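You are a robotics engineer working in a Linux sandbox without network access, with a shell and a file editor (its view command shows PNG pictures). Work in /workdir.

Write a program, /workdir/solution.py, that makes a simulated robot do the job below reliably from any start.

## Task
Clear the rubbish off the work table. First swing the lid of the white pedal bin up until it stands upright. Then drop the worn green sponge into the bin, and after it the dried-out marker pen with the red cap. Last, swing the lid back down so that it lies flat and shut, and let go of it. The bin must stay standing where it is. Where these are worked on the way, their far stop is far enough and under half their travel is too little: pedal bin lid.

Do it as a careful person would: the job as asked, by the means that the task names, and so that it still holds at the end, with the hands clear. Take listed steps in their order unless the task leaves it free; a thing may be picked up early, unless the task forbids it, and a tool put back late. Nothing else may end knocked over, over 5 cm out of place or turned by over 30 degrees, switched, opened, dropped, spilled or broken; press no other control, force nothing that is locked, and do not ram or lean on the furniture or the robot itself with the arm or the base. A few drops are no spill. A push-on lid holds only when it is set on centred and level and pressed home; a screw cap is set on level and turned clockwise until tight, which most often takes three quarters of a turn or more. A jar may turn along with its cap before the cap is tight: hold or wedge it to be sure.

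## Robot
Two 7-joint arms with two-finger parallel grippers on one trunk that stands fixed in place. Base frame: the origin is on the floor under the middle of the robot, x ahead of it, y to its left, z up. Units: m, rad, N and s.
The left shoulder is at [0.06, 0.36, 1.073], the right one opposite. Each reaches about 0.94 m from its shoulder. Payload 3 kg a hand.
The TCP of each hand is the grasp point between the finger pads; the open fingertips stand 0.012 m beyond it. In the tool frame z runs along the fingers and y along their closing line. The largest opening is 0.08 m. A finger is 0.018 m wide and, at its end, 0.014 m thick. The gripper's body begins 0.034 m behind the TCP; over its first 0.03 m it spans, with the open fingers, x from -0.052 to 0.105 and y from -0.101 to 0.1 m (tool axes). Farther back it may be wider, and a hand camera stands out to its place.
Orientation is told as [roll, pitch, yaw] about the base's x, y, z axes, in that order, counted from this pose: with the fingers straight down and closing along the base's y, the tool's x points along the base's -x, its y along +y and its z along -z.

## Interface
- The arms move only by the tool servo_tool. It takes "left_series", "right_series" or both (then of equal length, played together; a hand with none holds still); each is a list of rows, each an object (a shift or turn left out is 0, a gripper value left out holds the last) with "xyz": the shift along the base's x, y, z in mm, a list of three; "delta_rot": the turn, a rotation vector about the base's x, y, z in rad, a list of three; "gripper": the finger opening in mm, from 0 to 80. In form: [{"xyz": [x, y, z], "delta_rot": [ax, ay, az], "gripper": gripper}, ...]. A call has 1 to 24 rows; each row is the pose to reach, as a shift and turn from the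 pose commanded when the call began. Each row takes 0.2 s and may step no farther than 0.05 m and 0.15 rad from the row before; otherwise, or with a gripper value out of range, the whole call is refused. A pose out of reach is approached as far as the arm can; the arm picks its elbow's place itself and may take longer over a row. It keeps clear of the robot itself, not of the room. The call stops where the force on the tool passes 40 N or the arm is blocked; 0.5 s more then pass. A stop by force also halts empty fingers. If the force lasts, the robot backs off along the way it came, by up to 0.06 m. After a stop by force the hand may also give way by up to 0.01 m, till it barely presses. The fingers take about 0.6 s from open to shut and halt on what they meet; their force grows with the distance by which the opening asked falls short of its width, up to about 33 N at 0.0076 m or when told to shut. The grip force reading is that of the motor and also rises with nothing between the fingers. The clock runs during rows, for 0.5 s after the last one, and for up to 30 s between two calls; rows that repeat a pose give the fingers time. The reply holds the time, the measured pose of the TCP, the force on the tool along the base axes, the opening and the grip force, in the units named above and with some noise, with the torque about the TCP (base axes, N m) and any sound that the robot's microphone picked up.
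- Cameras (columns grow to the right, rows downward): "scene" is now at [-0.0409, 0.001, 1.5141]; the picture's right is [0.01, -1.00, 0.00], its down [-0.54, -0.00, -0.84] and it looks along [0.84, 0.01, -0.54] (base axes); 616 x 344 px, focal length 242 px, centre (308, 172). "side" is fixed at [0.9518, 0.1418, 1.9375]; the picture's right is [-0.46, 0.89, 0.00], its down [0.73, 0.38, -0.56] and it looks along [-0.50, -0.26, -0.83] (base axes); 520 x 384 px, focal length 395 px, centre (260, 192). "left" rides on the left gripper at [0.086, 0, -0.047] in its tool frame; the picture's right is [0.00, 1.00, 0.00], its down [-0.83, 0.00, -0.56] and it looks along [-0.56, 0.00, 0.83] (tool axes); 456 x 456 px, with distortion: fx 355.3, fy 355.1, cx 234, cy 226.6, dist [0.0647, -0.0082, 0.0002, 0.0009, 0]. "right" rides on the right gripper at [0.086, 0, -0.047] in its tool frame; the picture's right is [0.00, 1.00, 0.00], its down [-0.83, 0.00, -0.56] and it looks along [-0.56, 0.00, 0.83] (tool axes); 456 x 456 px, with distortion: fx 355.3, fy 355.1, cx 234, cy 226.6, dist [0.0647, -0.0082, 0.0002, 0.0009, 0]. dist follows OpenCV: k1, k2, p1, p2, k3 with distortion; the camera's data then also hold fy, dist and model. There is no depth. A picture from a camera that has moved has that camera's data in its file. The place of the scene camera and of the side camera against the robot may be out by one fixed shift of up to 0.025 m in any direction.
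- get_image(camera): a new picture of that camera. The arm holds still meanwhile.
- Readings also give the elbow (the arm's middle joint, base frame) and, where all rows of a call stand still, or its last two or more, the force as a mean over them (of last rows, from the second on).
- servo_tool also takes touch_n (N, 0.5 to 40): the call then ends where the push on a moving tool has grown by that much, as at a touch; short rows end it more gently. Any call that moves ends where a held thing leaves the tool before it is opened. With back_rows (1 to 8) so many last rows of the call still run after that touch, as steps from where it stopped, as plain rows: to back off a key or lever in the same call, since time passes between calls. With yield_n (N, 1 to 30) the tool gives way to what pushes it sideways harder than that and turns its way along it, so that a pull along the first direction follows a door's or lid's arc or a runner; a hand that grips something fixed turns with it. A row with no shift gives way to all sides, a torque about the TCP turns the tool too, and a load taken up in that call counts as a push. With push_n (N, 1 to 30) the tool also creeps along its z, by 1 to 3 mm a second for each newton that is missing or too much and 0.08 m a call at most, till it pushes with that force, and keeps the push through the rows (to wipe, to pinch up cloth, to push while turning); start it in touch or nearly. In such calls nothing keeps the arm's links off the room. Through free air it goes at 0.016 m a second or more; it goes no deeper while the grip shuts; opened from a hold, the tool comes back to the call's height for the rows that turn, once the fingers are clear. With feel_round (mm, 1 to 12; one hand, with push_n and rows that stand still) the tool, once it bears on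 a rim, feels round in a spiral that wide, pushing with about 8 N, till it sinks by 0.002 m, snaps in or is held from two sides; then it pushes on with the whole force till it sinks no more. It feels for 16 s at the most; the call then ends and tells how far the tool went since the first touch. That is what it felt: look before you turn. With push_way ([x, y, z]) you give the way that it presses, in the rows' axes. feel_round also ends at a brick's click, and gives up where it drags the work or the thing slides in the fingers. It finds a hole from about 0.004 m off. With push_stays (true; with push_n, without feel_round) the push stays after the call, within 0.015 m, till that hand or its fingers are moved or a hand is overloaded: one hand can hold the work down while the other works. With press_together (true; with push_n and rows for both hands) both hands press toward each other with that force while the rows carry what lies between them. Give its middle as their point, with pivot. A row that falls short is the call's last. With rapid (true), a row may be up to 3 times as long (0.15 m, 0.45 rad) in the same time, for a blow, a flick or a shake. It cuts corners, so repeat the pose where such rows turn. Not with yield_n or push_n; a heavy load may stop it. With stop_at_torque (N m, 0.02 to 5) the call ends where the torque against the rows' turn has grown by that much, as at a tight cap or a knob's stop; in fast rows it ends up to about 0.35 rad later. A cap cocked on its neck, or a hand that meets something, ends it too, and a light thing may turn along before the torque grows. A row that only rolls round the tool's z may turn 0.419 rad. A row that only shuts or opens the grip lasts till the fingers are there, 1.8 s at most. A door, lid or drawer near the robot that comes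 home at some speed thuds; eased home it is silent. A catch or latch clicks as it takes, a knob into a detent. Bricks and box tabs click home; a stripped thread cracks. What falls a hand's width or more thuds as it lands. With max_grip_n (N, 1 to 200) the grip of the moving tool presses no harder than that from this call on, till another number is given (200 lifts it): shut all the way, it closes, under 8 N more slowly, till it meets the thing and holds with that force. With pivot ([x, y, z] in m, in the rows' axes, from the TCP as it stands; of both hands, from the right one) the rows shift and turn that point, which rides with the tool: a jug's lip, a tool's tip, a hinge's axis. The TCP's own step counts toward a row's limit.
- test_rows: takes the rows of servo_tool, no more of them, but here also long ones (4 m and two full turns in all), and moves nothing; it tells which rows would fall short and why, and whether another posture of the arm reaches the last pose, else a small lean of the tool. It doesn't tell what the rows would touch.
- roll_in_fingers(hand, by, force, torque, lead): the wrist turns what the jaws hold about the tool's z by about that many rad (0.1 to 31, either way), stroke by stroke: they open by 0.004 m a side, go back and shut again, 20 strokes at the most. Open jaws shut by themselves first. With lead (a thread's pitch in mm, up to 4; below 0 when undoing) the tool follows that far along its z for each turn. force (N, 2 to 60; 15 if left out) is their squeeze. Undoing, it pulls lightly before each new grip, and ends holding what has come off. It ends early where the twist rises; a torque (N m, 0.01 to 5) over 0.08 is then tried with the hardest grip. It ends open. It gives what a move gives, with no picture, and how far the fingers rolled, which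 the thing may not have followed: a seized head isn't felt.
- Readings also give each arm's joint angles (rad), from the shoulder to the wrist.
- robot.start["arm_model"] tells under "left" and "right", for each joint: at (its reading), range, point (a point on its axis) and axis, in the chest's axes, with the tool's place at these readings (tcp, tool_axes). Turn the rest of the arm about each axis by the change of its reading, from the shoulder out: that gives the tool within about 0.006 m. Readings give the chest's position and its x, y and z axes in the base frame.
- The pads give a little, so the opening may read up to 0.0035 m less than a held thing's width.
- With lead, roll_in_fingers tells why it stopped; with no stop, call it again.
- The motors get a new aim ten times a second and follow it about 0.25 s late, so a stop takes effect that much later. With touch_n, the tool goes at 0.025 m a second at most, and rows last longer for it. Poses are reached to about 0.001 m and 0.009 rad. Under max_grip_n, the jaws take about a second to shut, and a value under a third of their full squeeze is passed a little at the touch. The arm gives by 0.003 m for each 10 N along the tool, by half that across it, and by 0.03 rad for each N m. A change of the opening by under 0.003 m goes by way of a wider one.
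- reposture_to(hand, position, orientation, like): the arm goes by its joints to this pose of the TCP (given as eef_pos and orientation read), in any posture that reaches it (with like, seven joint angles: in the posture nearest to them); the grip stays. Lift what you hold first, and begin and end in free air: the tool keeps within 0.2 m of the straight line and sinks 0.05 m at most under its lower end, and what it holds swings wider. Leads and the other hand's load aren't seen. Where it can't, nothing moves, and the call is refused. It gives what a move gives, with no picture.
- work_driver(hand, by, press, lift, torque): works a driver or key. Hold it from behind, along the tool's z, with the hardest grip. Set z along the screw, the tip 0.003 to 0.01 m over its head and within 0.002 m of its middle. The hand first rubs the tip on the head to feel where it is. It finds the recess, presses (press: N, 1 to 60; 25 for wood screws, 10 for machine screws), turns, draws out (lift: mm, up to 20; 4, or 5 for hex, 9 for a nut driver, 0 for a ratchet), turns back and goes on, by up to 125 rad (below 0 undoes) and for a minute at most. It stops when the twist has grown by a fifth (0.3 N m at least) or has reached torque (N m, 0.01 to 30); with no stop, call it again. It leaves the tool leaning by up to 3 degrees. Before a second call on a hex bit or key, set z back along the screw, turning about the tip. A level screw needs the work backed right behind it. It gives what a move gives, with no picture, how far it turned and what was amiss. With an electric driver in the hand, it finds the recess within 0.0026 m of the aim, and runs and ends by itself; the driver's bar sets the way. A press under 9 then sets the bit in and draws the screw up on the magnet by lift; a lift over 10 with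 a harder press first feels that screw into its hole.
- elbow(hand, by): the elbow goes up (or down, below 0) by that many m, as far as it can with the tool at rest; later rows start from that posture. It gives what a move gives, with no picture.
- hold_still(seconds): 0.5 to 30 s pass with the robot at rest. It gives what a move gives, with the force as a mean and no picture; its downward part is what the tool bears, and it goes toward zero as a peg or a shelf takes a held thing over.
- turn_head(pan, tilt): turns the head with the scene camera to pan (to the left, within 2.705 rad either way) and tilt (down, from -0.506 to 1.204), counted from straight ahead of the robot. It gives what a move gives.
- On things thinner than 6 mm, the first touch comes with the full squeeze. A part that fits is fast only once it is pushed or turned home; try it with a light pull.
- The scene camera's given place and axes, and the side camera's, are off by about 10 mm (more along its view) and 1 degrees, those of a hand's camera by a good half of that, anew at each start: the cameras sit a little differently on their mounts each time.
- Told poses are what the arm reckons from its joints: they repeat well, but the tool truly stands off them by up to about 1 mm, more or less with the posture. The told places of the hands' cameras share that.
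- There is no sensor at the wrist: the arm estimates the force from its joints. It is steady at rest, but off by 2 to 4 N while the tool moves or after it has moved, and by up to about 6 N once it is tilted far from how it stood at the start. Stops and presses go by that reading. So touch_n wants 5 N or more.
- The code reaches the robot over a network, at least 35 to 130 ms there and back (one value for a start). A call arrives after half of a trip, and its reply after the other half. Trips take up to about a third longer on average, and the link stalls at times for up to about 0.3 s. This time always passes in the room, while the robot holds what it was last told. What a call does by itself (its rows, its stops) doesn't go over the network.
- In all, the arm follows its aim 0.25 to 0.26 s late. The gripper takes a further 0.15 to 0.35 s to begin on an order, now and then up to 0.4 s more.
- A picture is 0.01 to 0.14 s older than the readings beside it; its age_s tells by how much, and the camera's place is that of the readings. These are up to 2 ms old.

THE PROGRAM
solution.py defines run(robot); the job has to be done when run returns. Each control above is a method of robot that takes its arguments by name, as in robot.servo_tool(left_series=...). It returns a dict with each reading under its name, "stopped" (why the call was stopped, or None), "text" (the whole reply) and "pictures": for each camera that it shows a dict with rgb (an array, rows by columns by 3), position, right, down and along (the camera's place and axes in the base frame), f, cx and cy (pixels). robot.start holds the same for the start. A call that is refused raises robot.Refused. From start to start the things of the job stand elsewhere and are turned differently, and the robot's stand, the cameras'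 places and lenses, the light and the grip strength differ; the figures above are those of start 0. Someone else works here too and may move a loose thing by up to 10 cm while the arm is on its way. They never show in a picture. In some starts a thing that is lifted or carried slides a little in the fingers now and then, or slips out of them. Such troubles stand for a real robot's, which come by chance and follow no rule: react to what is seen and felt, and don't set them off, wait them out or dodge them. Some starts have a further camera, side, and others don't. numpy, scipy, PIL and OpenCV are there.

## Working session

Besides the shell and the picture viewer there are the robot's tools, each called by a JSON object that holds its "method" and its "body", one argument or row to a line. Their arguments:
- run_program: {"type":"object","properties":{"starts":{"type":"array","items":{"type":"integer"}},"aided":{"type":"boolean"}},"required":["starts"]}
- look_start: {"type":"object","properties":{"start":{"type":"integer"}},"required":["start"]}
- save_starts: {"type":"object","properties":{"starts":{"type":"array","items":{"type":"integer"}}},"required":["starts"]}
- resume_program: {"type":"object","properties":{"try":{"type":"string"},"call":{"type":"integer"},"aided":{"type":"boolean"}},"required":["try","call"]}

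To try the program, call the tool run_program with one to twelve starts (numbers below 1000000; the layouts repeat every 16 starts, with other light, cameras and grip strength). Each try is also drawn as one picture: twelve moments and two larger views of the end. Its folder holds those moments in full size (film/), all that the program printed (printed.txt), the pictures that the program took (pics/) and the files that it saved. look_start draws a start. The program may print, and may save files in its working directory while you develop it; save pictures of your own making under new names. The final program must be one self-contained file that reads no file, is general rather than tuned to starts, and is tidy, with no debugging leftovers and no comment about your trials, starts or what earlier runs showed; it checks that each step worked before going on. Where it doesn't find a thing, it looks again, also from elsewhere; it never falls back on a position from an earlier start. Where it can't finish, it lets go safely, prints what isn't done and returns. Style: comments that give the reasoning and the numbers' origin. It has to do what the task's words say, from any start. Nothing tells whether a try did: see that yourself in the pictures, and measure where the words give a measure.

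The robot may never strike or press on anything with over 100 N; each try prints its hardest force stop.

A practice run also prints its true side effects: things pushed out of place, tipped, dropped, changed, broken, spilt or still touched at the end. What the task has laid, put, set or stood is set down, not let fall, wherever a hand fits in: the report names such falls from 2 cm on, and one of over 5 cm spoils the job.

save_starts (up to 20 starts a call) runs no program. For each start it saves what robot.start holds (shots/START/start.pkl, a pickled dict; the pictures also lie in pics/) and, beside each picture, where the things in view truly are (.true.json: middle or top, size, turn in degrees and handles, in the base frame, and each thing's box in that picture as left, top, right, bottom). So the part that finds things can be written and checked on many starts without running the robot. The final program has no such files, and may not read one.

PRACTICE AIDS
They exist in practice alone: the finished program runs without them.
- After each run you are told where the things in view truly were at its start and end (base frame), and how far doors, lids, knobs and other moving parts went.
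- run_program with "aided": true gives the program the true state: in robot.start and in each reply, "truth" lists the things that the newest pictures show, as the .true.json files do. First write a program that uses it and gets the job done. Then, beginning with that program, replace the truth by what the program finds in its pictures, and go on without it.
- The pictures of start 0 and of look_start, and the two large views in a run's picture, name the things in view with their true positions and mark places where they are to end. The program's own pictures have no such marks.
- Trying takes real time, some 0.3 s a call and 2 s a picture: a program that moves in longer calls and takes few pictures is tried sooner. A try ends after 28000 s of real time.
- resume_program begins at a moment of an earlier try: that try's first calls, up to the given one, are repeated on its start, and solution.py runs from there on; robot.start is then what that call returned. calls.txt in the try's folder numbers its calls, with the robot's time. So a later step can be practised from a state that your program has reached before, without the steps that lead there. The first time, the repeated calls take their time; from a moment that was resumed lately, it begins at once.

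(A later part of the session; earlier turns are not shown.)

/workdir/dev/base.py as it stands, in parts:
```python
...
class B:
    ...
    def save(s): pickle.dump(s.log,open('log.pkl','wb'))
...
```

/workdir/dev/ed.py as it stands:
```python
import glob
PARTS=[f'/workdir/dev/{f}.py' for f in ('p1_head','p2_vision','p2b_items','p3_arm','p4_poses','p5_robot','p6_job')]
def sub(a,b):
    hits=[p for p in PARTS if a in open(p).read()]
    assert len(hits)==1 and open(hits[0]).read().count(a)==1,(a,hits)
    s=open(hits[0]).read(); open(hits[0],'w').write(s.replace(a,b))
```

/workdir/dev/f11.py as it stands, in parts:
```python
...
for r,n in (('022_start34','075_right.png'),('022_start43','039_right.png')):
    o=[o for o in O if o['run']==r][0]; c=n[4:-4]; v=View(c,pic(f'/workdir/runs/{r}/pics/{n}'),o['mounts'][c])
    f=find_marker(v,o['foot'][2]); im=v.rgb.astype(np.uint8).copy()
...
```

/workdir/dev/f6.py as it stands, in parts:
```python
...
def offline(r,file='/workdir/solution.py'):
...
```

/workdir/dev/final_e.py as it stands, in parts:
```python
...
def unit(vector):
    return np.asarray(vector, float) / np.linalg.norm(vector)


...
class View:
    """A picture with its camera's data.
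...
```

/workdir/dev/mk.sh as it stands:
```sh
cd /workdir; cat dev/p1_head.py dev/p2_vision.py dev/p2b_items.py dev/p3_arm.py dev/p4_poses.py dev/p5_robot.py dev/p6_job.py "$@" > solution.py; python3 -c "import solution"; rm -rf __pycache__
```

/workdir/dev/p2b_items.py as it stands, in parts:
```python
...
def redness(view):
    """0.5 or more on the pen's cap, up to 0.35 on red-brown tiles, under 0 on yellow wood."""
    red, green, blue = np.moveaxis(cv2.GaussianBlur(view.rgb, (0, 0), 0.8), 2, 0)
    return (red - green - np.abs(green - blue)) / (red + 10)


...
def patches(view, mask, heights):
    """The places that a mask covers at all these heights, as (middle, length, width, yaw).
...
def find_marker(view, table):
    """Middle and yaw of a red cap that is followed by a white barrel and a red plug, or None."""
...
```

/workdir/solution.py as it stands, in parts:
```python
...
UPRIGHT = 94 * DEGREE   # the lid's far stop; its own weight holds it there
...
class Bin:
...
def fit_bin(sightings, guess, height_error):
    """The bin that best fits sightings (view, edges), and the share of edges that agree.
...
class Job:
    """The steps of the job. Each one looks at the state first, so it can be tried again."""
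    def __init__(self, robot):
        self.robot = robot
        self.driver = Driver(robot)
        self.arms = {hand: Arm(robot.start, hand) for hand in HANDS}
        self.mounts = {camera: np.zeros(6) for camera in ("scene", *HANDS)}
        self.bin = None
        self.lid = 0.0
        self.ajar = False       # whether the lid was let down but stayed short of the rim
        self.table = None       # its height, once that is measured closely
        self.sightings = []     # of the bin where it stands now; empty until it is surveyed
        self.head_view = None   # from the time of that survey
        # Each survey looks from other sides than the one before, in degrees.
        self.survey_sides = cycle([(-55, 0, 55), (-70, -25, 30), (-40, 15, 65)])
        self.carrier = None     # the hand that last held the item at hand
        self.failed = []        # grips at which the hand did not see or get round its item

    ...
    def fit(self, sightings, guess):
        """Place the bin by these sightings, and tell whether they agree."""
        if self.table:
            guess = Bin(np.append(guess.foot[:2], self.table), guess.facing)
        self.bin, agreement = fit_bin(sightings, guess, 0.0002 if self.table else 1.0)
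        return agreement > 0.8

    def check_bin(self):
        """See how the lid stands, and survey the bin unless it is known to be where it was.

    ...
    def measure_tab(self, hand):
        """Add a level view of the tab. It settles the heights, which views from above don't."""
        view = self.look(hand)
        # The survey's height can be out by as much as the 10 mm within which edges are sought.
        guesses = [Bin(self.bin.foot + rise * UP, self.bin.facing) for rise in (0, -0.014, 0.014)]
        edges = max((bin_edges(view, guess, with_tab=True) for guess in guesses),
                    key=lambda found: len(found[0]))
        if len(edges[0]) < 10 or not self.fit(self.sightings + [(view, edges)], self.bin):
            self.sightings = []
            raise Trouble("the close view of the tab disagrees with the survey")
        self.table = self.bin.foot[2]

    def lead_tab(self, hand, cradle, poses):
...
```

```bash
cd /workdir && python3 - <<'EOF'
import sys; sys.path.insert(0,'/workdir/dev')
from ed import *
sub('''        """Place the bin by these sightings, and tell whether they agree."""
        if self.table:
            guess = Bin(np.append(guess.foot[:2], self.table), guess.facing)
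        self.bin, agreement = fit_bin(sightings, guess, 0.0002 if self.table else 1.0)
''','''        """Place the bin by these sightings, and tell whether they agree.

        While the lid is up, the height stays as it was measured closely at the shut lid's tab.
        """
        if self.lid == UPRIGHT:
            guess = Bin(np.append(guess.foot[:2], self.bin.foot[2]), guess.facing)
        self.bin, agreement = fit_bin(sightings, guess, 0.0002 if self.lid == UPRIGHT else 1.0)
''')
sub('''        self.table = self.bin.foot[2]
''','')
sub('''        self.table = None       # its height, once that is measured closely
''','')
EOF
grep -n "self.table\b" dev/p*.py; sh dev/mk.sh; awk 'length>100' solution.py; sed -n '/^class Job/,/# ---- the rubbish/p' solution.py
cat > dev/stress3.py <<'EOF'

_ss=stands_there; _m=[0]
def stands_there(*a):
    _m[0]+=1
    return _ss(*a) and _m[0] not in (1,4)
_sv=Job.survey_bin
def _survey(s):
    _sv(s); print('  surveyed',s.lid,s.bin.foot,np.degrees(s.bin.facing))
Job.survey_bin=_survey
EOF
sh dev/mk.sh dev/dbg.py dev/stress3.py
```

```text
class Job:
    """The steps of the job. Each one looks at the state first, so it can be tried again."""

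    def __init__(self, robot):
        self.robot = robot
        self.driver = Driver(robot)
        self.arms = {hand: Arm(robot.start, hand) for hand in HANDS}
        self.mounts = {camera: np.zeros(6) for camera in ("scene", *HANDS)}
        self.bin = None
        self.lid = 0.0
        self.ajar = False       # whether the lid was let down but stayed short of the rim
        self.sightings = []     # of the bin where it stands now; empty until it is surveyed
        self.head_view = None   # from the time of that survey
        # Each survey looks from other sides than the one before, in degrees.
        self.survey_sides = cycle([(-55, 0, 55), (-70, -25, 30), (-40, 15, 65)])
        self.carrier = None     # the hand that last held the item at hand
        self.failed = []        # grips at which the hand did not see or get round its item

    # ---- looking and moving

    def look(self, camera):
        picture = self.robot.get_image(camera=camera)["pictures"][camera]
        return View(camera, picture, self.mounts[camera])

    def plan(self, hands, goals, load=()):
        """The hand and the route that reach one of the goals best."""
        options = []
        for hand in hands:
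            tips = finger_balls(self.driver.opening(hand)) + list(load)
            options.append((*best_route(self.arms[hand], self.driver.joints(hand), goals,
                                        self.bin, self.lid, tips), hand))
        cost, route, hand = min(options, key=lambda option: option[0])
        if cost >= IMPOSSIBLE:
            raise Trouble("there is no safe route")
        return hand, route

    def go(self, hand, goals, load=()):
        self.driver.travel(hand, self.plan([hand], goals, load)[1])

    def go_home(self, hand):
        tcp, axes = (value[0] for value in self.arms[hand].forward(HOME_JOINTS[None])[:2])
        if np.linalg.norm(self.driver.pose(hand).point - tcp) > 0.02:
            self.go(hand, [(0.0, [Pose(tcp, axes)])])
        # Every round trip leaves the elbow further out, which would use up the joints' range.
        if np.abs(self.driver.joints(hand) - HOME_JOINTS).max() > 0.3:
            with suppress(Trouble):     # routes can be rehearsed from any other posture too
                self.driver.reposture(hand, HOME_JOINTS)

    def views_round_bin(self, hand, distance, sides):
        """Views from lookouts at these degrees off the line from the shoulder to the bin."""
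        arm = self.arms[hand]
        for degrees in sides:
            yaw = bearing(self.bin.foot - arm.shoulder) + arm.side * degrees * DEGREE
            try:
                route = self.plan([hand], [(0.0, [lookout(self.bin, yaw, distance)])])[1]
            except Trouble:
                continue    # the other lookouts have to do
            self.driver.travel(hand, route)
            yield self.look(hand)

    # ---- the bin

    def glimpse_bin(self):
        """Find the bin with the head's camera, which is good to some 40 mm."""
        for pan in (0.0, 0.5, -0.5):
            self.driver.order("turn_head", pan=pan, tilt=0.7)
            view = self.head_view = self.look("scene")
            # Search all that is in reach, on a table of any usual height.
            foot, _ = spot_bin(view, self.lid, np.array([0.62, 0, 0.72]), (0.24, 0.6, 0.15), 0.015)
            foot, score = spot_bin(view, self.lid, foot, (0.04, 0.04, 0.04), 0.005)
            if score > 0.4:
                # The facing hardly matters for the rings. The survey measures it afterwards.
                rough = Bin(foot, self.bin.facing if self.bin else np.pi)
                self.fit([(view, bin_edges(view, rough, with_tab=False))], rough)
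                return
        raise Trouble("the bin is not to be seen")

    def survey_bin(self):
        """Measure the bin from three sides with each hand, which shows up the mounts' errors."""
        self.sightings = []
        for mount in self.mounts.values():
            mount[:] = 0
        self.glimpse_bin()
        views, sides = [self.head_view], next(self.survey_sides)
        for hand in HANDS:
            self.go_home(hand)
        for hand in HANDS:
            views += self.views_round_bin(hand, 0.27, sides)
            self.go_home(hand)
        spots = [(view, *spot_bin(view, self.lid, self.bin.foot, (0.07, 0.07, 0.07), 0.005))
                 for view in views]
        spots = [(view, Bin(foot, self.bin.facing)) for view, foot, score in spots if score > 0.35]
        if len(spots) < 4:
            raise Trouble("too few views show the bin")
        # One view alone leaves the bin some 20 mm off, which is the whole depth of the tab. So
        # the rings are fitted first, and the tab is sought round the place that they give.
        self.fit([(view, bin_edges(view, rough, with_tab=False)) for view, rough in spots],
                 spots[-1][1])
        if self.lid == 0:
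            self.bin.facing = self.find_facing([view for view, _ in spots if view.camera in HANDS])
        sightings = [(view, bin_edges(view, self.bin, with_tab=self.lid == 0)) for view, _ in spots]
        if not self.fit(sightings, self.bin):
            raise Trouble("the views of the bin disagree")
        self.sightings = sightings

    def find_facing(self, views):
        """The bearing of the shut lid's tab. It takes half of one clear sight of it at least."""
        facings = np.arange(0, 360, 2) * DEGREE
        scores = [sum(front_score(view, Bin(self.bin.foot, facing)) for view in views)
                  for facing in facings]
        if max(scores) < 0.3:
            raise Trouble("the lid's tab is not to be seen")
        return facings[np.argmax(scores)]

    def fit(self, sightings, guess):
        """Place the bin by these sightings, and tell whether they agree.

        While the lid is up, the height stays as it was measured closely at the shut lid's tab.
        """
        if self.lid == UPRIGHT:
            guess = Bin(np.append(guess.foot[:2], self.bin.foot[2]), guess.facing)
        self.bin, agreement = fit_bin(sightings, guess, 0.0002 if self.lid == UPRIGHT else 1.0)
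        return agreement > 0.8

    def check_bin(self):
        """See how the lid stands, and survey the bin unless it is known to be where it was.

        The lid's weight lets it rest only shut or upright, so an open mouth means upright.
        """
        if self.sightings:
            view = self.look("scene")
            self.lid = UPRIGHT if mouth_is_dark(view, self.bin) else 0.0
            if stands_there(self.bin, self.head_view, view):
                return
        self.survey_bin()

    # ---- the lid

    def swing_lid(self, goal):
        """Bring the lid to this angle, with the hand and the cradle that rehearse best."""
        self.check_bin()
        if self.lid == goal:
            return
        swings = [(cradle.cost, cradle.swing(self.bin, self.lid, goal)) for cradle in CRADLES]
        hand, route = self.plan(HANDS, swings)
        cradle = next(cradle for cradle, (_, poses) in zip(CRADLES, swings)
                      if poses[-1] is route[-1])
        self.driver.travel(hand, route[:3])
        if self.lid == 0:
            self.measure_tab(hand)
        self.lead_tab(hand, cradle, cradle.swing(self.bin, self.lid, goal))
        self.lid = goal
        self.ajar = goal == 0 and not lies_flat(self.look(hand), self.bin)
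        self.go_home(hand)
        self.check_bin()
        if self.lid != goal:
            self.sightings = []     # the survey may have been wrong, so it is made anew
            raise Trouble("the lid did not follow")

    def measure_tab(self, hand):
        """Add a level view of the tab. It settles the heights, which views from above don't."""
        view = self.look(hand)
        # The survey's height can be out by as much as the 10 mm within which edges are sought.
        guesses = [Bin(self.bin.foot + rise * UP, self.bin.facing) for rise in (0, -0.014, 0.014)]
        edges = max((bin_edges(view, guess, with_tab=True) for guess in guesses),
                    key=lambda found: len(found[0]))
        if len(edges[0]) < 10 or not self.fit(self.sightings + [(view, edges)], self.bin):
            self.sightings = []
            raise Trouble("the close view of the tab disagrees with the survey")

    def lead_tab(self, hand, cradle, poses):
        """Slip the wide open fingers round the tab, narrow them, lead it along and let go."""
        before, *arc, after = poses
        try:
            self.driver.travel(hand, [before, arc[0]])
            self.driver.set_fingers(hand, cradle.opening)
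            self.driver.glide(hand, arc[1:-1])
            self.driver.glide(hand, arc[-1:])
        except Trouble:
            # Letting go halfway would slam the lid, so it is first led back.
            here = self.driver.pose(hand).point
            reached = np.argmin([np.linalg.norm(pose.point - here) for pose in arc])
            self.driver.glide(hand, [replace(pose, pace=0.01) for pose in arc[reached::-1]])
            self.driver.set_fingers(hand, FULL_OPENING)
            self.driver.glide(hand, [before])
            raise
        self.driver.set_fingers(hand, FULL_OPENING)
        self.driver.glide(hand, [after])

    # ---- the rubbish
```

{"method": "run_program", "body": {
  "starts": [79,88,67]
}}

```text
start 79: the program ran to its end; ended at 306 s after 172 calls; force stops 0; side effects: none; picture: runs/037_start79/film.png
truly, at the start (base frame, m): pedal bin lid middle [0.571, -0.114, 1.063], turned to -0.0 degrees (shut 0.0, open 94.0); sponge middle [0.581, -0.465, 0.716]; pedal bin middle [0.571, -0.113, 0.872], turned -5.0 degrees; marker pen middle [0.584, 0.22, 0.709], turned -21.0 degrees
truly, at the end (base frame, m): pedal bin lid middle [0.571, -0.114, 1.063], turned to -0.0 degrees (shut 0.0, open 94.0); sponge middle [0.562, -0.124, 0.74]; pedal bin middle [0.571, -0.113, 0.872], turned -5.0 degrees; marker pen middle [0.582, -0.11, 0.765], turned 23.0 degrees
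truly, parts that move: pedal bin lid turns from 0 (shut) to 94 (open) degrees: -0 at the start, -0 to 94 on the way, -0 at the end; pedal turns from 0 (shut) to 6 (open) degrees: -0 at the start, -0 to -0 on the way, -0 at the end; kitchen scale tare button slides from 0 (shut) to 2 (open) mm: -0 at the start, -0 to -0 on the way, -0 at the end
  surveyed 0.0 [ 0.5716 -0.1122  0.7037] 266.46495470849806
  [45] fit_bin [ 0.5716 -0.1121  0.7015] 265.2 0.97
  surveyed 1.6406094968746698 [ 0.5711 -0.1126  0.7015] 265.6114050475614
  [85] find sponge r [ 0.5828 -0.4656] 27
  [89] find sponge r [ 0.5829 -0.4636] 26
   [101 t=160] servo_tool ['heard: thud'] 
  [111] find marker l [0.5874 0.2208] 160
  [111] best_route 2.11 top 1.34
  [115] find marker l [0.5866 0.2189] 160
  [123] best_route 2.55 top 1.42
   [128 t=216] servo_tool ['heard: thud'] 
  [135] area_inside 0.0006
  surveyed 1.6406094968746698 [ 0.5717 -0.1118  0.7015] 265.8615964583941
Done: the sponge and the marker pen are in the bin, and its lid is shut.

start 88: the program ran to its end; ended at 321 s after 210 calls; force stops 0; side effects: none; picture: runs/037_start88/film.png
truly, at the start (base frame, m): pedal bin lid middle [0.577, -0.107, 1.063], turned to -0.0 degrees (shut 0.0, open 94.0); sponge middle [0.662, -0.557, 0.716]; pedal bin middle [0.577, -0.108, 0.872], turned -174.0 degrees; marker pen middle [0.658, 0.106, 0.709], turned 28.0 degrees
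truly, at the end (base frame, m): pedal bin lid middle [0.577, -0.107, 1.063], turned to -0.0 degrees (shut 0.0, open 94.0); sponge middle [0.559, -0.087, 0.74]; pedal bin middle [0.577, -0.108, 0.872], turned -174.0 degrees; marker pen middle [0.54, -0.031, 0.732], turned 26.0 degrees
truly, parts that move: pedal bin lid turns from 0 (shut) to 94 (open) degrees: -0 at the start, -0 to 94 on the way, -0 at the end; pedal turns from 0 (shut) to 6 (open) degrees: -0 at the start, -0 to -0 on the way, -0 at the end; kitchen scale tare button slides from 0 (shut) to 2 (open) mm: -0 at the start, -0 to -0 on the way, -0 at the end
  surveyed 0.0 [ 0.5776 -0.1084  0.6989] 96.50385229316241
  [41] best_route 3.29 top 1.34
  [45] fit_bin [ 0.5777 -0.1083  0.7003] 96.0 0.98
  surveyed 1.6406094968746698 [ 0.5771 -0.1084  0.7003] 95.48122605530257
  [86] find sponge r [ 0.6598 -0.5589] 28
  [90] find sponge r [ 0.6652 -0.5564] 27
  [94] find sponge r [ 0.6646 -0.5562] 27
  [101] best_route 2.12 top 1.42
   [106 t=165] servo_tool ['heard: thud'] 
  [115] find marker l [0.655  0.1107] 208
  [119] find marker l [0.6604 0.1075] 207
  [123] find marker l [0.6608 0.1081] 208
  [126] still_lies False
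Trying to drop the marker pen into the bin: the marker pen is not to be seen under the hand.
  surveyed 1.6406094968746698 [ 0.5766 -0.1089  0.7003] 95.16107594361283
  [165] find marker l [0.5644 0.1443] 210
  [165] best_route 3.71 top 1.35
  [169] find marker l [0.5706 0.1431] 210
  [173] find marker l [0.5699 0.1425] 210
   [186 t=278] servo_tool ['heard: thud'] 
  [194] best_route 2.71 top 1.35
Done: the sponge and the marker pen are in the bin, and its lid is shut.

start 67: the program ran to its end; ended at 297 s after 193 calls; force stops 0; side effects: none; picture: runs/037_start67/film.png
truly, at the start (base frame, m): pedal bin lid middle [0.599, -0.05, 1.063], turned to -0.0 degrees (shut 0.0, open 94.0); sponge middle [0.586, -0.383, 0.716]; pedal bin middle [0.6, -0.05, 0.872], turned -90.0 degrees; marker pen middle [0.526, 0.246, 0.709], turned -171.0 degrees
truly, at the end (base frame, m): pedal bin lid middle [0.601, -0.05, 1.063], turned to -0.0 degrees (shut 0.0, open 94.0); sponge middle [0.593, -0.062, 0.74]; pedal bin middle [0.602, -0.05, 0.872], turned -91.0 degrees; marker pen middle [0.612, 0.025, 0.732], turned 174.0 degrees
truly, parts that move: pedal bin lid turns from 0 (shut) to 94 (open) degrees: -0 at the start, -0 to 94 on the way, -0 at the end; pedal turns from 0 (shut) to 6 (open) degrees: -0 at the start, -0 to -0 on the way, -0 at the end; kitchen scale tare button slides from 0 (shut) to 2 (open) mm: -0 at the start, -0 to -0 on the way, -0 at the end
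  surveyed 0.0 [ 0.5999 -0.0497  0.7099] 180.39469657395543
  [45] fit_bin [ 0.5997 -0.0496  0.7009] 180.7 0.98
  surveyed 1.6406094968746698 [ 0.6016 -0.0497  0.7009] 180.43058290555913
  [93] find sponge r [ 0.5873 -0.3828] 30
  [97] find sponge r [ 0.5867 -0.3823] 30
   [109 t=159] servo_tool ['heard: thud'] 
  [118] find marker l [0.5244 0.2461] 8
  [122] find marker l [0.5275 0.2451] 9
   [135 t=205] servo_tool ['heard: thud'] 
  [143] area_inside 0.0005
  [146] fit_bin [ 0.6157 -0.076   0.7009] 180.4 0.88
  surveyed 1.6406094968746698 [ 0.6016 -0.0497  0.701 ] 180.17388110059835
Done: the sponge and the marker pen are in the bin, and its lid is shut.
```

```bash
cd /workdir && sh dev/mk.sh && cp solution.py dev/final_f.py && grep -c "_Rec\|pickle\|harness" solution.py; awk 'length>100' solution.py; tail -22 solution.py; md5sum solution.py
```

```text
0
def run(robot):
    """Do the steps in their order, and go on only when one is seen to have worked."""
    job = Job(robot)
    steps = [("open the lid", job.swing_lid, UPRIGHT),
             ("drop the sponge into the bin", job.throw_away, SPONGE),
             ("drop the marker pen into the bin", job.throw_away, MARKER),
             ("shut the lid", job.swing_lid, 0.0)]
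    for number, (name, step, argument) in enumerate(steps):
        for _ in range(ATTEMPTS):
            try:
                step(argument)
                break
            except Trouble as trouble:
                print(f"Trying to {name}: {trouble}.")
                job.withdraw()
        else:
            print("Not done:", "; ".join(name for name, _, _ in steps[number:]))
            return
    if job.ajar:
        print("Not done: the lid is down, but it does not lie flat.")
    else:
        print("Done: the sponge and the marker pen are in the bin, and its lid is shut.")
78993be05a21312ecd3d19ef595b2912  solution.py
```

{"method": "run_program", "body": {
  "starts": [80,81,82,83,84,85,86,87]
}}

```text
start 80: the program ran to its end; ended at 229 s after 134 calls; force stops 0; side effects: none; picture: runs/038_start80/film.png
truly, at the start (base frame, m): pedal bin lid middle [0.599, -0.05, 1.063], turned to -0.0 degrees (shut 0.0, open 94.0); sponge middle [0.545, -0.48, 0.716]; pedal bin middle [0.6, -0.05, 0.872], turned -90.0 degrees; marker pen middle [0.595, 0.188, 0.709], turned -147.0 degrees
truly, at the end (base frame, m): pedal bin lid middle [0.599, -0.05, 1.063], turned to -0.0 degrees (shut 0.0, open 94.0); sponge middle [0.584, -0.059, 0.74]; pedal bin middle [0.6, -0.05, 0.872], turned -90.0 degrees; marker pen middle [0.624, 0.009, 0.732], turned 154.0 degrees
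truly, parts that move: pedal bin lid turns from 0 (shut) to 94 (open) degrees: -0 at the start, -0 to 94 on the way, -0 at the end; pedal turns from 0 (shut) to 6 (open) degrees: -0 at the start, -0 to -0 on the way, -0 at the end; kitchen scale tare button slides from 0 (shut) to 2 (open) mm: -0 at the start, -0 to -0 on the way, -0 at the end
Done: the sponge and the marker pen are in the bin, and its lid is shut.

start 81: the program ran to its end; ended at 228 s after 129 calls; force stops 0; side effects: none; picture: runs/038_start81/film.png
truly, at the start (base frame, m): pedal bin lid middle [0.599, 0.0, 1.063], turned to -0.0 degrees (shut 0.0, open 94.0); sponge middle [0.559, -0.299, 0.716]; pedal bin middle [0.6, 0.0, 0.872], turned -90.0 degrees; marker pen middle [0.584, 0.28, 0.709], turned 146.0 degrees
truly, at the end (base frame, m): pedal bin lid middle [0.599, 0.0, 1.063], turned to -0.0 degrees (shut 0.0, open 94.0); sponge middle [0.629, -0.018, 0.74]; pedal bin middle [0.6, 0.0, 0.872], turned -90.0 degrees; marker pen middle [0.539, 0.047, 0.788], turned -35.0 degrees
truly, parts that move: pedal bin lid turns from 0 (shut) to 94 (open) degrees: -0 at the start, -0 to 94 on the way, -0 at the end; pedal turns from 0 (shut) to 6 (open) degrees: -0 at the start, -0 to -0 on the way, -0 at the end; kitchen scale tare button slides from 0 (shut) to 2 (open) mm: -0 at the start, -0 to -0 on the way, -0 at the end
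Done: the sponge and the marker pen are in the bin, and its lid is shut.

start 82: the program ran to its end; ended at 233 s after 132 calls; force stops 0; side effects: none; picture: runs/038_start82/film.png
truly, at the start (base frame, m): pedal bin lid middle [0.599, 0.05, 1.063], turned to -0.0 degrees (shut 0.0, open 94.0); sponge middle [0.678, -0.162, 0.716]; pedal bin middle [0.6, 0.05, 0.872], turned -90.0 degrees; marker pen middle [0.615, 0.352, 0.709], turned -15.0 degrees
truly, at the end (base frame, m): pedal bin lid middle [0.599, 0.05, 1.063], turned to -0.0 degrees (shut 0.0, open 94.0); sponge middle [0.599, 0.037, 0.74]; pedal bin middle [0.6, 0.05, 0.872], turned -90.0 degrees; marker pen middle [0.61, 0.103, 0.732], turned -31.0 degrees
truly, parts that move: pedal bin lid turns from 0 (shut) to 94 (open) degrees: -0 at the start, -0 to 94 on the way, -0 at the end; pedal turns from 0 (shut) to 6 (open) degrees: -0 at the start, -0 to -0 on the way, -0 at the end; kitchen scale tare button slides from 0 (shut) to 2 (open) mm: -0 at the start, -0 to -0 on the way, -0 at the end
Done: the sponge and the marker pen are in the bin, and its lid is shut.

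start 83: the program ran to its end; ended at 230 s after 140 calls; force stops 0; side effects: none; picture: runs/038_start83/film.png
truly, at the start (base frame, m): pedal bin lid middle [0.599, -0.05, 1.063], turned to -0.0 degrees (shut 0.0, open 94.0); sponge middle [0.586, -0.383, 0.716]; pedal bin middle [0.6, -0.05, 0.872], turned -90.0 degrees; marker pen middle [0.526, 0.246, 0.709], turned -171.0 degrees
truly, at the end (base frame, m): pedal bin lid middle [0.599, -0.05, 1.063], turned to -0.0 degrees (shut 0.0, open 94.0); sponge middle [0.586, -0.048, 0.74]; pedal bin middle [0.6, -0.05, 0.872], turned -90.0 degrees; marker pen middle [0.644, -0.091, 0.734], turned 23.0 degrees
truly, parts that move: pedal bin lid turns from 0 (shut) to 94 (open) degrees: -0 at the start, -0 to 94 on the way, -0 at the end; pedal turns from 0 (shut) to 6 (open) degrees: -0 at the start, -0 to -0 on the way, -0 at the end; kitchen scale tare button slides from 0 (shut) to 2 (open) mm: -0 at the start, -0 to -0 on the way, -0 at the end
Done: the sponge and the marker pen are in the bin, and its lid is shut.

start 84: the program ran to its end; ended at 222 s after 132 calls; force stops 0; side effects: none; picture: runs/038_start84/film.png
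truly, at the start (base frame, m): pedal bin lid middle [0.568, -0.086, 1.063], turned to -0.0 degrees (shut 0.0, open 94.0); sponge middle [0.689, -0.362, 0.716]; pedal bin middle [0.569, -0.086, 0.872], turned -88.0 degrees; marker pen middle [0.509, 0.155, 0.709], turned -72.0 degrees
truly, at the end (base frame, m): pedal bin lid middle [0.568, -0.086, 1.063], turned to -0.0 degrees (shut 0.0, open 94.0); sponge middle [0.545, -0.101, 0.74]; pedal bin middle [0.569, -0.086, 0.872], turned -87.0 degrees; marker pen middle [0.583, -0.038, 0.732], turned -29.0 degrees
truly, parts that move: pedal bin lid turns from 0 (shut) to 94 (open) degrees: -0 at the start, -0 to 94 on the way, -0 at the end; pedal turns from 0 (shut) to 6 (open) degrees: -0 at the start, -0 to -0 on the way, -0 at the end; kitchen scale tare button slides from 0 (shut) to 2 (open) mm: -0 at the start, -0 to -0 on the way, -0 at the end
Done: the sponge and the marker pen are in the bin, and its lid is shut.

start 85: the program ran to its end; ended at 249 s after 150 calls; force stops 0; side effects: none; picture: runs/038_start85/film.png
truly, at the start (base frame, m): pedal bin lid middle [0.599, -0.05, 1.063], turned to -0.0 degrees (shut 0.0, open 94.0); sponge middle [0.59, -0.393, 0.716]; pedal bin middle [0.6, -0.05, 0.872], turned -90.0 degrees; marker pen middle [0.642, 0.143, 0.709], turned 138.0 degrees
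truly, at the end (base frame, m): pedal bin lid middle [0.599, -0.05, 1.063], turned to -0.0 degrees (shut 0.0, open 94.0); sponge middle [0.623, -0.066, 0.74]; pedal bin middle [0.6, -0.05, 0.872], turned -90.0 degrees; marker pen middle [0.545, 0.024, 0.792], turned -40.0 degrees
truly, parts that move: pedal bin lid turns from 0 (shut) to 94 (open) degrees: -0 at the start, -0 to 94 on the way, -0 at the end; pedal turns from 0 (shut) to 6 (open) degrees: -0 at the start, -0 to -0 on the way, -0 at the end; kitchen scale tare button slides from 0 (shut) to 2 (open) mm: -0 at the start, -0 to -0 on the way, -0 at the end
Trying to drop the marker pen into the bin: the marker pen is not to be seen under the hand.
Done: the sponge and the marker pen are in the bin, and its lid is shut.

start 86: the program ran to its end; ended at 231 s after 134 calls; force stops 0; side effects: none; picture: runs/038_start86/film.png
truly, at the start (base frame, m): pedal bin lid middle [0.649, -0.05, 1.063], turned to -0.0 degrees (shut 0.0, open 94.0); sponge middle [0.692, -0.263, 0.716]; pedal bin middle [0.65, -0.05, 0.872], turned -90.0 degrees; marker pen middle [0.757, 0.217, 0.709], turned -164.0 degrees
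truly, at the end (base frame, m): pedal bin lid middle [0.649, -0.05, 1.063], turned to -0.0 degrees (shut 0.0, open 94.0); sponge middle [0.662, -0.048, 0.74]; pedal bin middle [0.65, -0.05, 0.872], turned -90.0 degrees; marker pen middle [0.61, -0.126, 0.733], turned 151.0 degrees
truly, parts that move: pedal bin lid turns from 0 (shut) to 94 (open) degrees: -0 at the start, -0 to 94 on the way, -0 at the end; pedal turns from 0 (shut) to 6 (open) degrees: -0 at the start, -0 to -0 on the way, -0 at the end; kitchen scale tare button slides from 0 (shut) to 2 (open) mm: -0 at the start, -0 to -0 on the way, -0 at the end
Done: the sponge and the marker pen are in the bin, and its lid is shut.

start 87: the program ran to its end; ended at 224 s after 127 calls; force stops 0; side effects: none; picture: runs/038_start87/film.png
truly, at the start (base frame, m): pedal bin lid middle [0.599, -0.1, 1.063], turned to -0.0 degrees (shut 0.0, open 94.0); sponge middle [0.528, -0.365, 0.716]; pedal bin middle [0.6, -0.1, 0.872], turned -90.0 degrees; marker pen middle [0.558, 0.131, 0.709], turned 104.0 degrees
truly, at the end (base frame, m): pedal bin lid middle [0.599, -0.1, 1.063], turned to -0.0 degrees (shut 0.0, open 94.0); sponge middle [0.598, -0.1, 0.74]; pedal bin middle [0.6, -0.1, 0.872], turned -90.0 degrees; marker pen middle [0.596, -0.087, 0.764], turned 142.0 degrees
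truly, parts that move: pedal bin lid turns from 0 (shut) to 94 (open) degrees: -0 at the start, -0 to 94 on the way, -0 at the end; pedal turns from 0 (shut) to 6 (open) degrees: -0 at the start, -0 to -0 on the way, -0 at the end; kitchen scale tare button slides from 0 (shut) to 2 (open) mm: -0 at the start, -0 to -0 on the way, -0 at the end
Done: the sponge and the marker pen are in the bin, and its lid is shut.
```

```bash
cd /workdir && ls runs/038_start85/pics/*.png | xargs -n1 basename | tr '\n' ' '; python3 - <<'EOF'
from PIL import Image, ImageDraw
import glob,os
P=[p for p in sorted(glob.glob('runs/038_start85/pics/*_left.png')) if int(os.path.basename(p)[:3])>100][:10]
W=Image.new('RGB',(304*5,304*2))
for i,p in enumerate(P):
    im=Image.open(p).resize((304,304)); ImageDraw.Draw(im).text((4,4),os.path.basename(p),fill=(0,255,255)); W.paste(im,(304*(i%5),304*(i//5)))
W.save('/tmp/m85.png')
EOF
```

```text
000_left.png 000_right.png 000_scene.png 000_side.png 002_scene.png 015_left.png 020_left.png 024_left.png 034_right.png 039_right.png 043_right.png 053_left.png 071_scene.png 072_scene.png 073_left.png 074_right.png 079_right.png 083_right.png 085_right.png 099_right.png 103_scene.png 104_left.png 109_left.png 112_left.png 118_left.png 122_scene.png 123_left.png 128_left.png 132_left.png 136_left.png 138_left.png 152_left.png 158_scene.png 172_left.png 177_scene.png 
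```

View /tmp/m85.png

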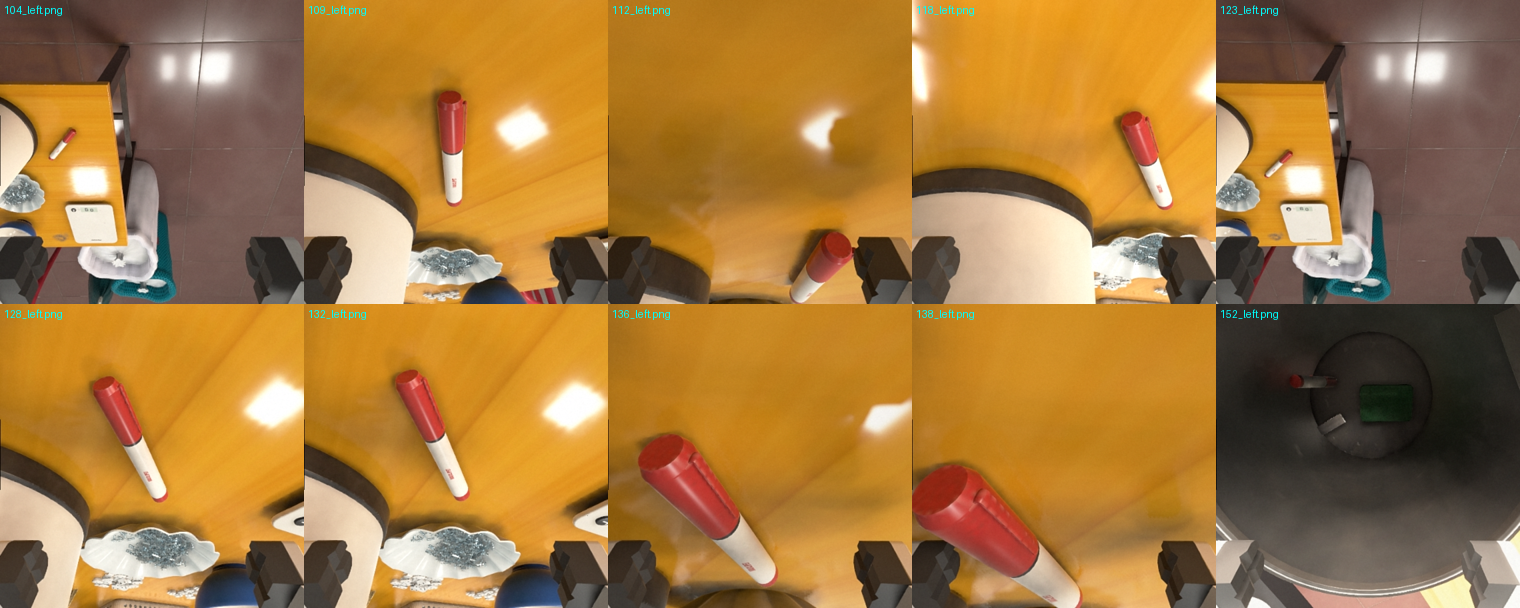

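{"method": "run_program", "body": {
  "starts": [104,89,90,91,92,93,94,95]
}}

```text
start 104: the program ran to its end; ended at 283 s after 156 calls; force stops 0; side effects: none; picture: runs/039_start104/film.png
truly, at the start (base frame, m): pedal bin lid middle [0.577, -0.107, 1.063], turned to -0.0 degrees (shut 0.0, open 94.0); sponge middle [0.662, -0.557, 0.716]; pedal bin middle [0.577, -0.108, 0.872], turned -174.0 degrees; marker pen middle [0.658, 0.106, 0.709], turned 28.0 degrees
truly, at the end (base frame, m): pedal bin lid middle [0.577, -0.107, 1.063], turned to -0.0 degrees (shut 0.0, open 94.0); sponge middle [0.575, -0.116, 0.74]; pedal bin middle [0.577, -0.108, 0.872], turned -174.0 degrees; marker pen middle [0.554, -0.114, 0.764], turned -32.0 degrees
truly, parts that move: pedal bin lid turns from 0 (shut) to 94 (open) degrees: -0 at the start, -0 to 94 on the way, -0 at the end; pedal turns from 0 (shut) to 6 (open) degrees: -0 at the start, -0 to -0 on the way, -0 at the end; kitchen scale tare button slides from 0 (shut) to 2 (open) mm: -0 at the start, -0 to -0 on the way, -0 at the end
Trying to drop the marker pen into the bin: servo_tool was stopped: stopped in row 10 (left hand): the held thing left the tool; the commanded pose is now the measured one.
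Done: the sponge and the marker pen are in the bin, and its lid is shut.

start 89: the program ran to its end; ended at 212 s after 128 calls; force stops 0; side effects: none; picture: runs/039_start89/film.png
truly, at the start (base frame, m): pedal bin lid middle [0.599, 0.0, 1.063], turned to -0.0 degrees (shut 0.0, open 94.0); sponge middle [0.621, -0.466, 0.716]; pedal bin middle [0.6, 0.0, 0.872], turned -90.0 degrees; marker pen middle [0.696, 0.293, 0.709], turned 94.0 degrees
truly, at the end (base frame, m): pedal bin lid middle [0.599, 0.0, 1.063], turned to -0.0 degrees (shut 0.0, open 94.0); sponge middle [0.614, 0.006, 0.74]; pedal bin middle [0.6, 0.0, 0.872], turned -90.0 degrees; marker pen middle [0.622, -0.047, 0.734], turned 172.0 degrees
truly, parts that move: pedal bin lid turns from 0 (shut) to 94 (open) degrees: -0 at the start, -0 to 94 on the way, -0 at the end; pedal turns from 0 (shut) to 6 (open) degrees: -0 at the start, -0 to -0 on the way, -0 at the end; kitchen scale tare button slides from 0 (shut) to 2 (open) mm: -0 at the start, -0 to -0 on the way, -0 at the end
Done: the sponge and the marker pen are in the bin, and its lid is shut.

start 90: the program ran to its end; ended at 285 s after 171 calls; force stops 0; side effects: none; picture: runs/039_start90/film.png
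truly, at the start (base frame, m): pedal bin lid middle [0.649, 0.0, 1.063], turned to -0.0 degrees (shut 0.0, open 94.0); sponge middle [0.656, -0.199, 0.716]; pedal bin middle [0.65, 0.0, 0.872], turned -90.0 degrees; marker pen middle [0.685, 0.219, 0.709], turned -54.0 degrees
truly, at the end (base frame, m): pedal bin lid middle [0.649, 0.0, 1.063], turned to -0.0 degrees (shut 0.0, open 94.0); sponge middle [0.652, -0.011, 0.756]; pedal bin middle [0.65, 0.0, 0.872], turned -90.0 degrees; marker pen middle [0.687, 0.007, 0.734], turned -178.0 degrees
truly, parts that move: pedal bin lid turns from 0 (shut) to 94 (open) degrees: -0 at the start, -0 to 94 on the way, -0 at the end; pedal turns from 0 (shut) to 6 (open) degrees: -0 at the start, -0 to -0 on the way, -0 at the end; kitchen scale tare button slides from 0 (shut) to 2 (open) mm: -0 at the start, -0 to -0 on the way, -0 at the end
Done: the sponge and the marker pen are in the bin, and its lid is shut.

start 91: the program ran to its end; ended at 228 s after 129 calls; force stops 0; side effects: none; picture: runs/039_start91/film.png
truly, at the start (base frame, m): pedal bin lid middle [0.599, 0.0, 1.063], turned to -0.0 degrees (shut 0.0, open 94.0); sponge middle [0.637, -0.248, 0.716]; pedal bin middle [0.6, 0.0, 0.872], turned -90.0 degrees; marker pen middle [0.524, 0.214, 0.709], turned -179.0 degrees
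truly, at the end (base frame, m): pedal bin lid middle [0.599, 0.0, 1.063], turned to -0.0 degrees (shut 0.0, open 94.0); sponge middle [0.599, 0.0, 0.74]; pedal bin middle [0.6, 0.0, 0.872], turned -90.0 degrees; marker pen middle [0.598, 0.081, 0.733], turned 179.0 degrees
truly, parts that move: pedal bin lid turns from 0 (shut) to 94 (open) degrees: -0 at the start, -0 to 94 on the way, -0 at the end; pedal turns from 0 (shut) to 6 (open) degrees: -0 at the start, -0 to -0 on the way, -0 at the end; kitchen scale tare button slides from 0 (shut) to 2 (open) mm: -0 at the start, -0 to -0 on the way, -0 at the end
Done: the sponge and the marker pen are in the bin, and its lid is shut.

start 92: the program ran to its end; ended at 215 s after 128 calls; force stops 0; side effects: none; picture: runs/039_start92/film.png
truly, at the start (base frame, m): pedal bin lid middle [0.649, 0.0, 1.063], turned to -0.0 degrees (shut 0.0, open 94.0); sponge middle [0.605, -0.266, 0.716]; pedal bin middle [0.65, 0.0, 0.872], turned -90.0 degrees; marker pen middle [0.675, 0.256, 0.709], turned -50.0 degrees
truly, at the end (base frame, m): pedal bin lid middle [0.649, 0.0, 1.063], turned to -0.0 degrees (shut 0.0, open 94.0); sponge middle [0.649, -0.006, 0.74]; pedal bin middle [0.65, 0.0, 0.872], turned -90.0 degrees; marker pen middle [0.641, 0.047, 0.756], turned -25.0 degrees
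truly, parts that move: pedal bin lid turns from 0 (shut) to 94 (open) degrees: -0 at the start, -0 to 94 on the way, -0 at the end; pedal turns from 0 (shut) to 6 (open) degrees: -0 at the start, -0 to -0 on the way, -0 at the end; kitchen scale tare button slides from 0 (shut) to 2 (open) mm: -0 at the start, -0 to -0 on the way, -0 at the end
Done: the sponge and the marker pen are in the bin, and its lid is shut.

start 93: the program ran to its end; ended at 222 s after 128 calls; force stops 0; side effects: none; picture: runs/039_start93/film.png
truly, at the start (base frame, m): pedal bin lid middle [0.549, -0.1, 1.063], turned to -0.0 degrees (shut 0.0, open 94.0); sponge middle [0.458, -0.505, 0.716]; pedal bin middle [0.55, -0.1, 0.872], turned -90.0 degrees; marker pen middle [0.558, 0.151, 0.709], turned 173.0 degrees
truly, at the end (base frame, m): pedal bin lid middle [0.549, -0.1, 1.063], turned to -0.0 degrees (shut 0.0, open 94.0); sponge middle [0.49, -0.087, 0.74]; pedal bin middle [0.55, -0.1, 0.872], turned -90.0 degrees; marker pen middle [0.575, -0.073, 0.734], turned 102.0 degrees
truly, parts that move: pedal bin lid turns from 0 (shut) to 94 (open) degrees: -0 at the start, -0 to 94 on the way, -0 at the end; pedal turns from 0 (shut) to 6 (open) degrees: -0 at the start, -0 to -0 on the way, -0 at the end; kitchen scale tare button slides from 0 (shut) to 2 (open) mm: -0 at the start, -0 to -0 on the way, -0 at the end
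Done: the sponge and the marker pen are in the bin, and its lid is shut.

start 94: the program ran to its end; ended at 215 s after 132 calls; force stops 0; side effects: none; picture: runs/039_start94/film.png
truly, at the start (base frame, m): pedal bin lid middle [0.549, -0.05, 1.063], turned to -0.0 degrees (shut 0.0, open 94.0); sponge middle [0.464, -0.422, 0.716]; pedal bin middle [0.55, -0.05, 0.872], turned -90.0 degrees; marker pen middle [0.471, 0.232, 0.709], turned 54.0 degrees
truly, at the end (base frame, m): pedal bin lid middle [0.549, -0.05, 1.063], turned to -0.0 degrees (shut 0.0, open 94.0); sponge middle [0.553, -0.049, 0.74]; pedal bin middle [0.55, -0.05, 0.872], turned -90.0 degrees; marker pen middle [0.526, -0.037, 0.765], turned 36.0 degrees
truly, parts that move: pedal bin lid turns from 0 (shut) to 94 (open) degrees: -0 at the start, -0 to 94 on the way, -0 at the end; pedal turns from 0 (shut) to 6 (open) degrees: -0 at the start, -0 to -0 on the way, -0 at the end; kitchen scale tare button slides from 0 (shut) to 2 (open) mm: -0 at the start, -0 to -0 on the way, -0 at the end
Done: the sponge and the marker pen are in the bin, and its lid is shut.

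start 95: the program ran to its end; ended at 279 s after 162 calls; force stops 0; side effects: none; picture: runs/039_start95/film.png
truly, at the start (base frame, m): pedal bin lid middle [0.571, -0.114, 1.063], turned to -0.0 degrees (shut 0.0, open 94.0); sponge middle [0.581, -0.465, 0.716]; pedal bin middle [0.571, -0.113, 0.872], turned -5.0 degrees; marker pen middle [0.584, 0.22, 0.709], turned -21.0 degrees
truly, at the end (base frame, m): pedal bin lid middle [0.571, -0.114, 1.063], turned to -0.0 degrees (shut 0.0, open 94.0); sponge middle [0.563, -0.124, 0.74]; pedal bin middle [0.571, -0.113, 0.872], turned -5.0 degrees; marker pen middle [0.574, -0.126, 0.764], turned 10.0 degrees
truly, parts that move: pedal bin lid turns from 0 (shut) to 94 (open) degrees: -0 at the start, -0 to 94 on the way, -0 at the end; pedal turns from 0 (shut) to 6 (open) degrees: -0 at the start, -0 to -0 on the way, -0 at the end; kitchen scale tare button slides from 0 (shut) to 2 (open) mm: -0 at the start, -0 to -0 on the way, -0 at the end
Trying to drop the marker pen into the bin: servo_tool was stopped: stopped in row 13 (left hand): the held thing left the tool; the commanded pose is now the measured one.
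Done: the sponge and the marker pen are in the bin, and its lid is shut.
```

```bash
cd /workdir && cat > dev/f13.py <<'EOF'
import sys; sys.path.insert(0,'/workdir/dev')
from f6 import *
r,n=sys.argv[1:3]
j=offline(r); c=n[4:-4]; v=View(c,pic(f'/workdir/runs/{r}/pics/{n}'),j.mounts[c]); table=j.bin.foot[2]
print('table',table,'cam',v.position,'along',v.axes[:,2])
print(find_marker(v,table))
red=redness(v); lit=v.brightest>40
for limit in (.3,.4,.5):
    for m,l,w,y in patches(v,lit&(red>limit),[table+.009]):
        if l>.01: print(limit,m,round(l,4),round(w,4),round(np.degrees(y)), 'elev %.0f'%np.degrees(np.arcsin(unit(v.position-m)[2])))
EOF
python3 dev/f13.py 038_start85 118_left.png; python3 dev/f13.py 038_start85 109_left.png;  python3 dev/f13.py 038_start85 128_left.png
python3 - <<'EOF'
from PIL import Image, ImageDraw
import glob,os
W=Image.new('RGB',(228*7,228*4))
for k,r in enumerate(('039_start104','039_start95')):
  P=[p for p in sorted(glob.glob(f'/workdir/runs/{r}/pics/*_left.png')) if int(os.path.basename(p)[:3])>95][:14]
  for i,p in enumerate(P):
    im=Image.open(p).resize((228,228)); ImageDraw.Draw(im).text((4,4),r[4:]+' '+os.path.basename(p),fill=(0,255,255)); W.paste(im,(228*(i%7),228*(i//7+2*k)))
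W.save('/tmp/ms.png')
EOF
```

```text
table 0.6997607981302887 cam [0.5905 0.2706 0.8385] along [ 0.236  -0.7222 -0.6501]
None
0.3 [0.7755 0.0725 0.7088] 0.0153 0.0096 72 elev 26
0.3 [0.692  0.157  0.7088] 0.0656 0.0204 135 elev 40
0.4 [0.7756 0.0722 0.7088] 0.0127 0.0065 63 elev 26
0.4 [0.6905 0.1565 0.7088] 0.0644 0.0189 133 elev 41
0.5 [0.6913 0.1564 0.7088] 0.0629 0.0175 133 elev 40
table 0.6997607981302887 cam [0.5219 0.2535 0.838 ] along [ 0.563  -0.5075 -0.6523]
(array([0.6439, 0.1396, 0.7088]), np.float64(5.5503695495967))
0.3 [0.6982 0.0907 0.7088] 0.0143 0.0099 59 elev 28
0.3 [0.6115 0.1687 0.7088] 0.0628 0.0209 138 elev 46
0.4 [0.6985 0.0895 0.7088] 0.0105 0.0062 45 elev 28
0.4 [0.611  0.169  0.7088] 0.0614 0.019 135 elev 46
0.5 [0.611  0.169  0.7088] 0.0591 0.017 139 elev 46
table 0.6997607981302887 cam [0.6576 0.262  0.838 ] along [ 0.3623 -0.6675 -0.6505]
(array([0.7223, 0.1237, 0.7088]), np.float64(5.497786338314625))
0.3 [0.7716 0.0744 0.7088] 0.0199 0.0098 76 elev 30
0.3 [0.691  0.155  0.7088] 0.0586 0.0218 135 elev 49
0.4 [0.7712 0.0724 0.7088] 0.0163 0.0074 63 elev 30
0.4 [0.69   0.155  0.7088] 0.0572 0.0204 135 elev 49
0.5 [0.7717 0.0728 0.7088] 0.0122 0.0039 76 elev 30
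0.5 [0.6915 0.1545 0.7088] 0.0543 0.019 135 elev 49
```

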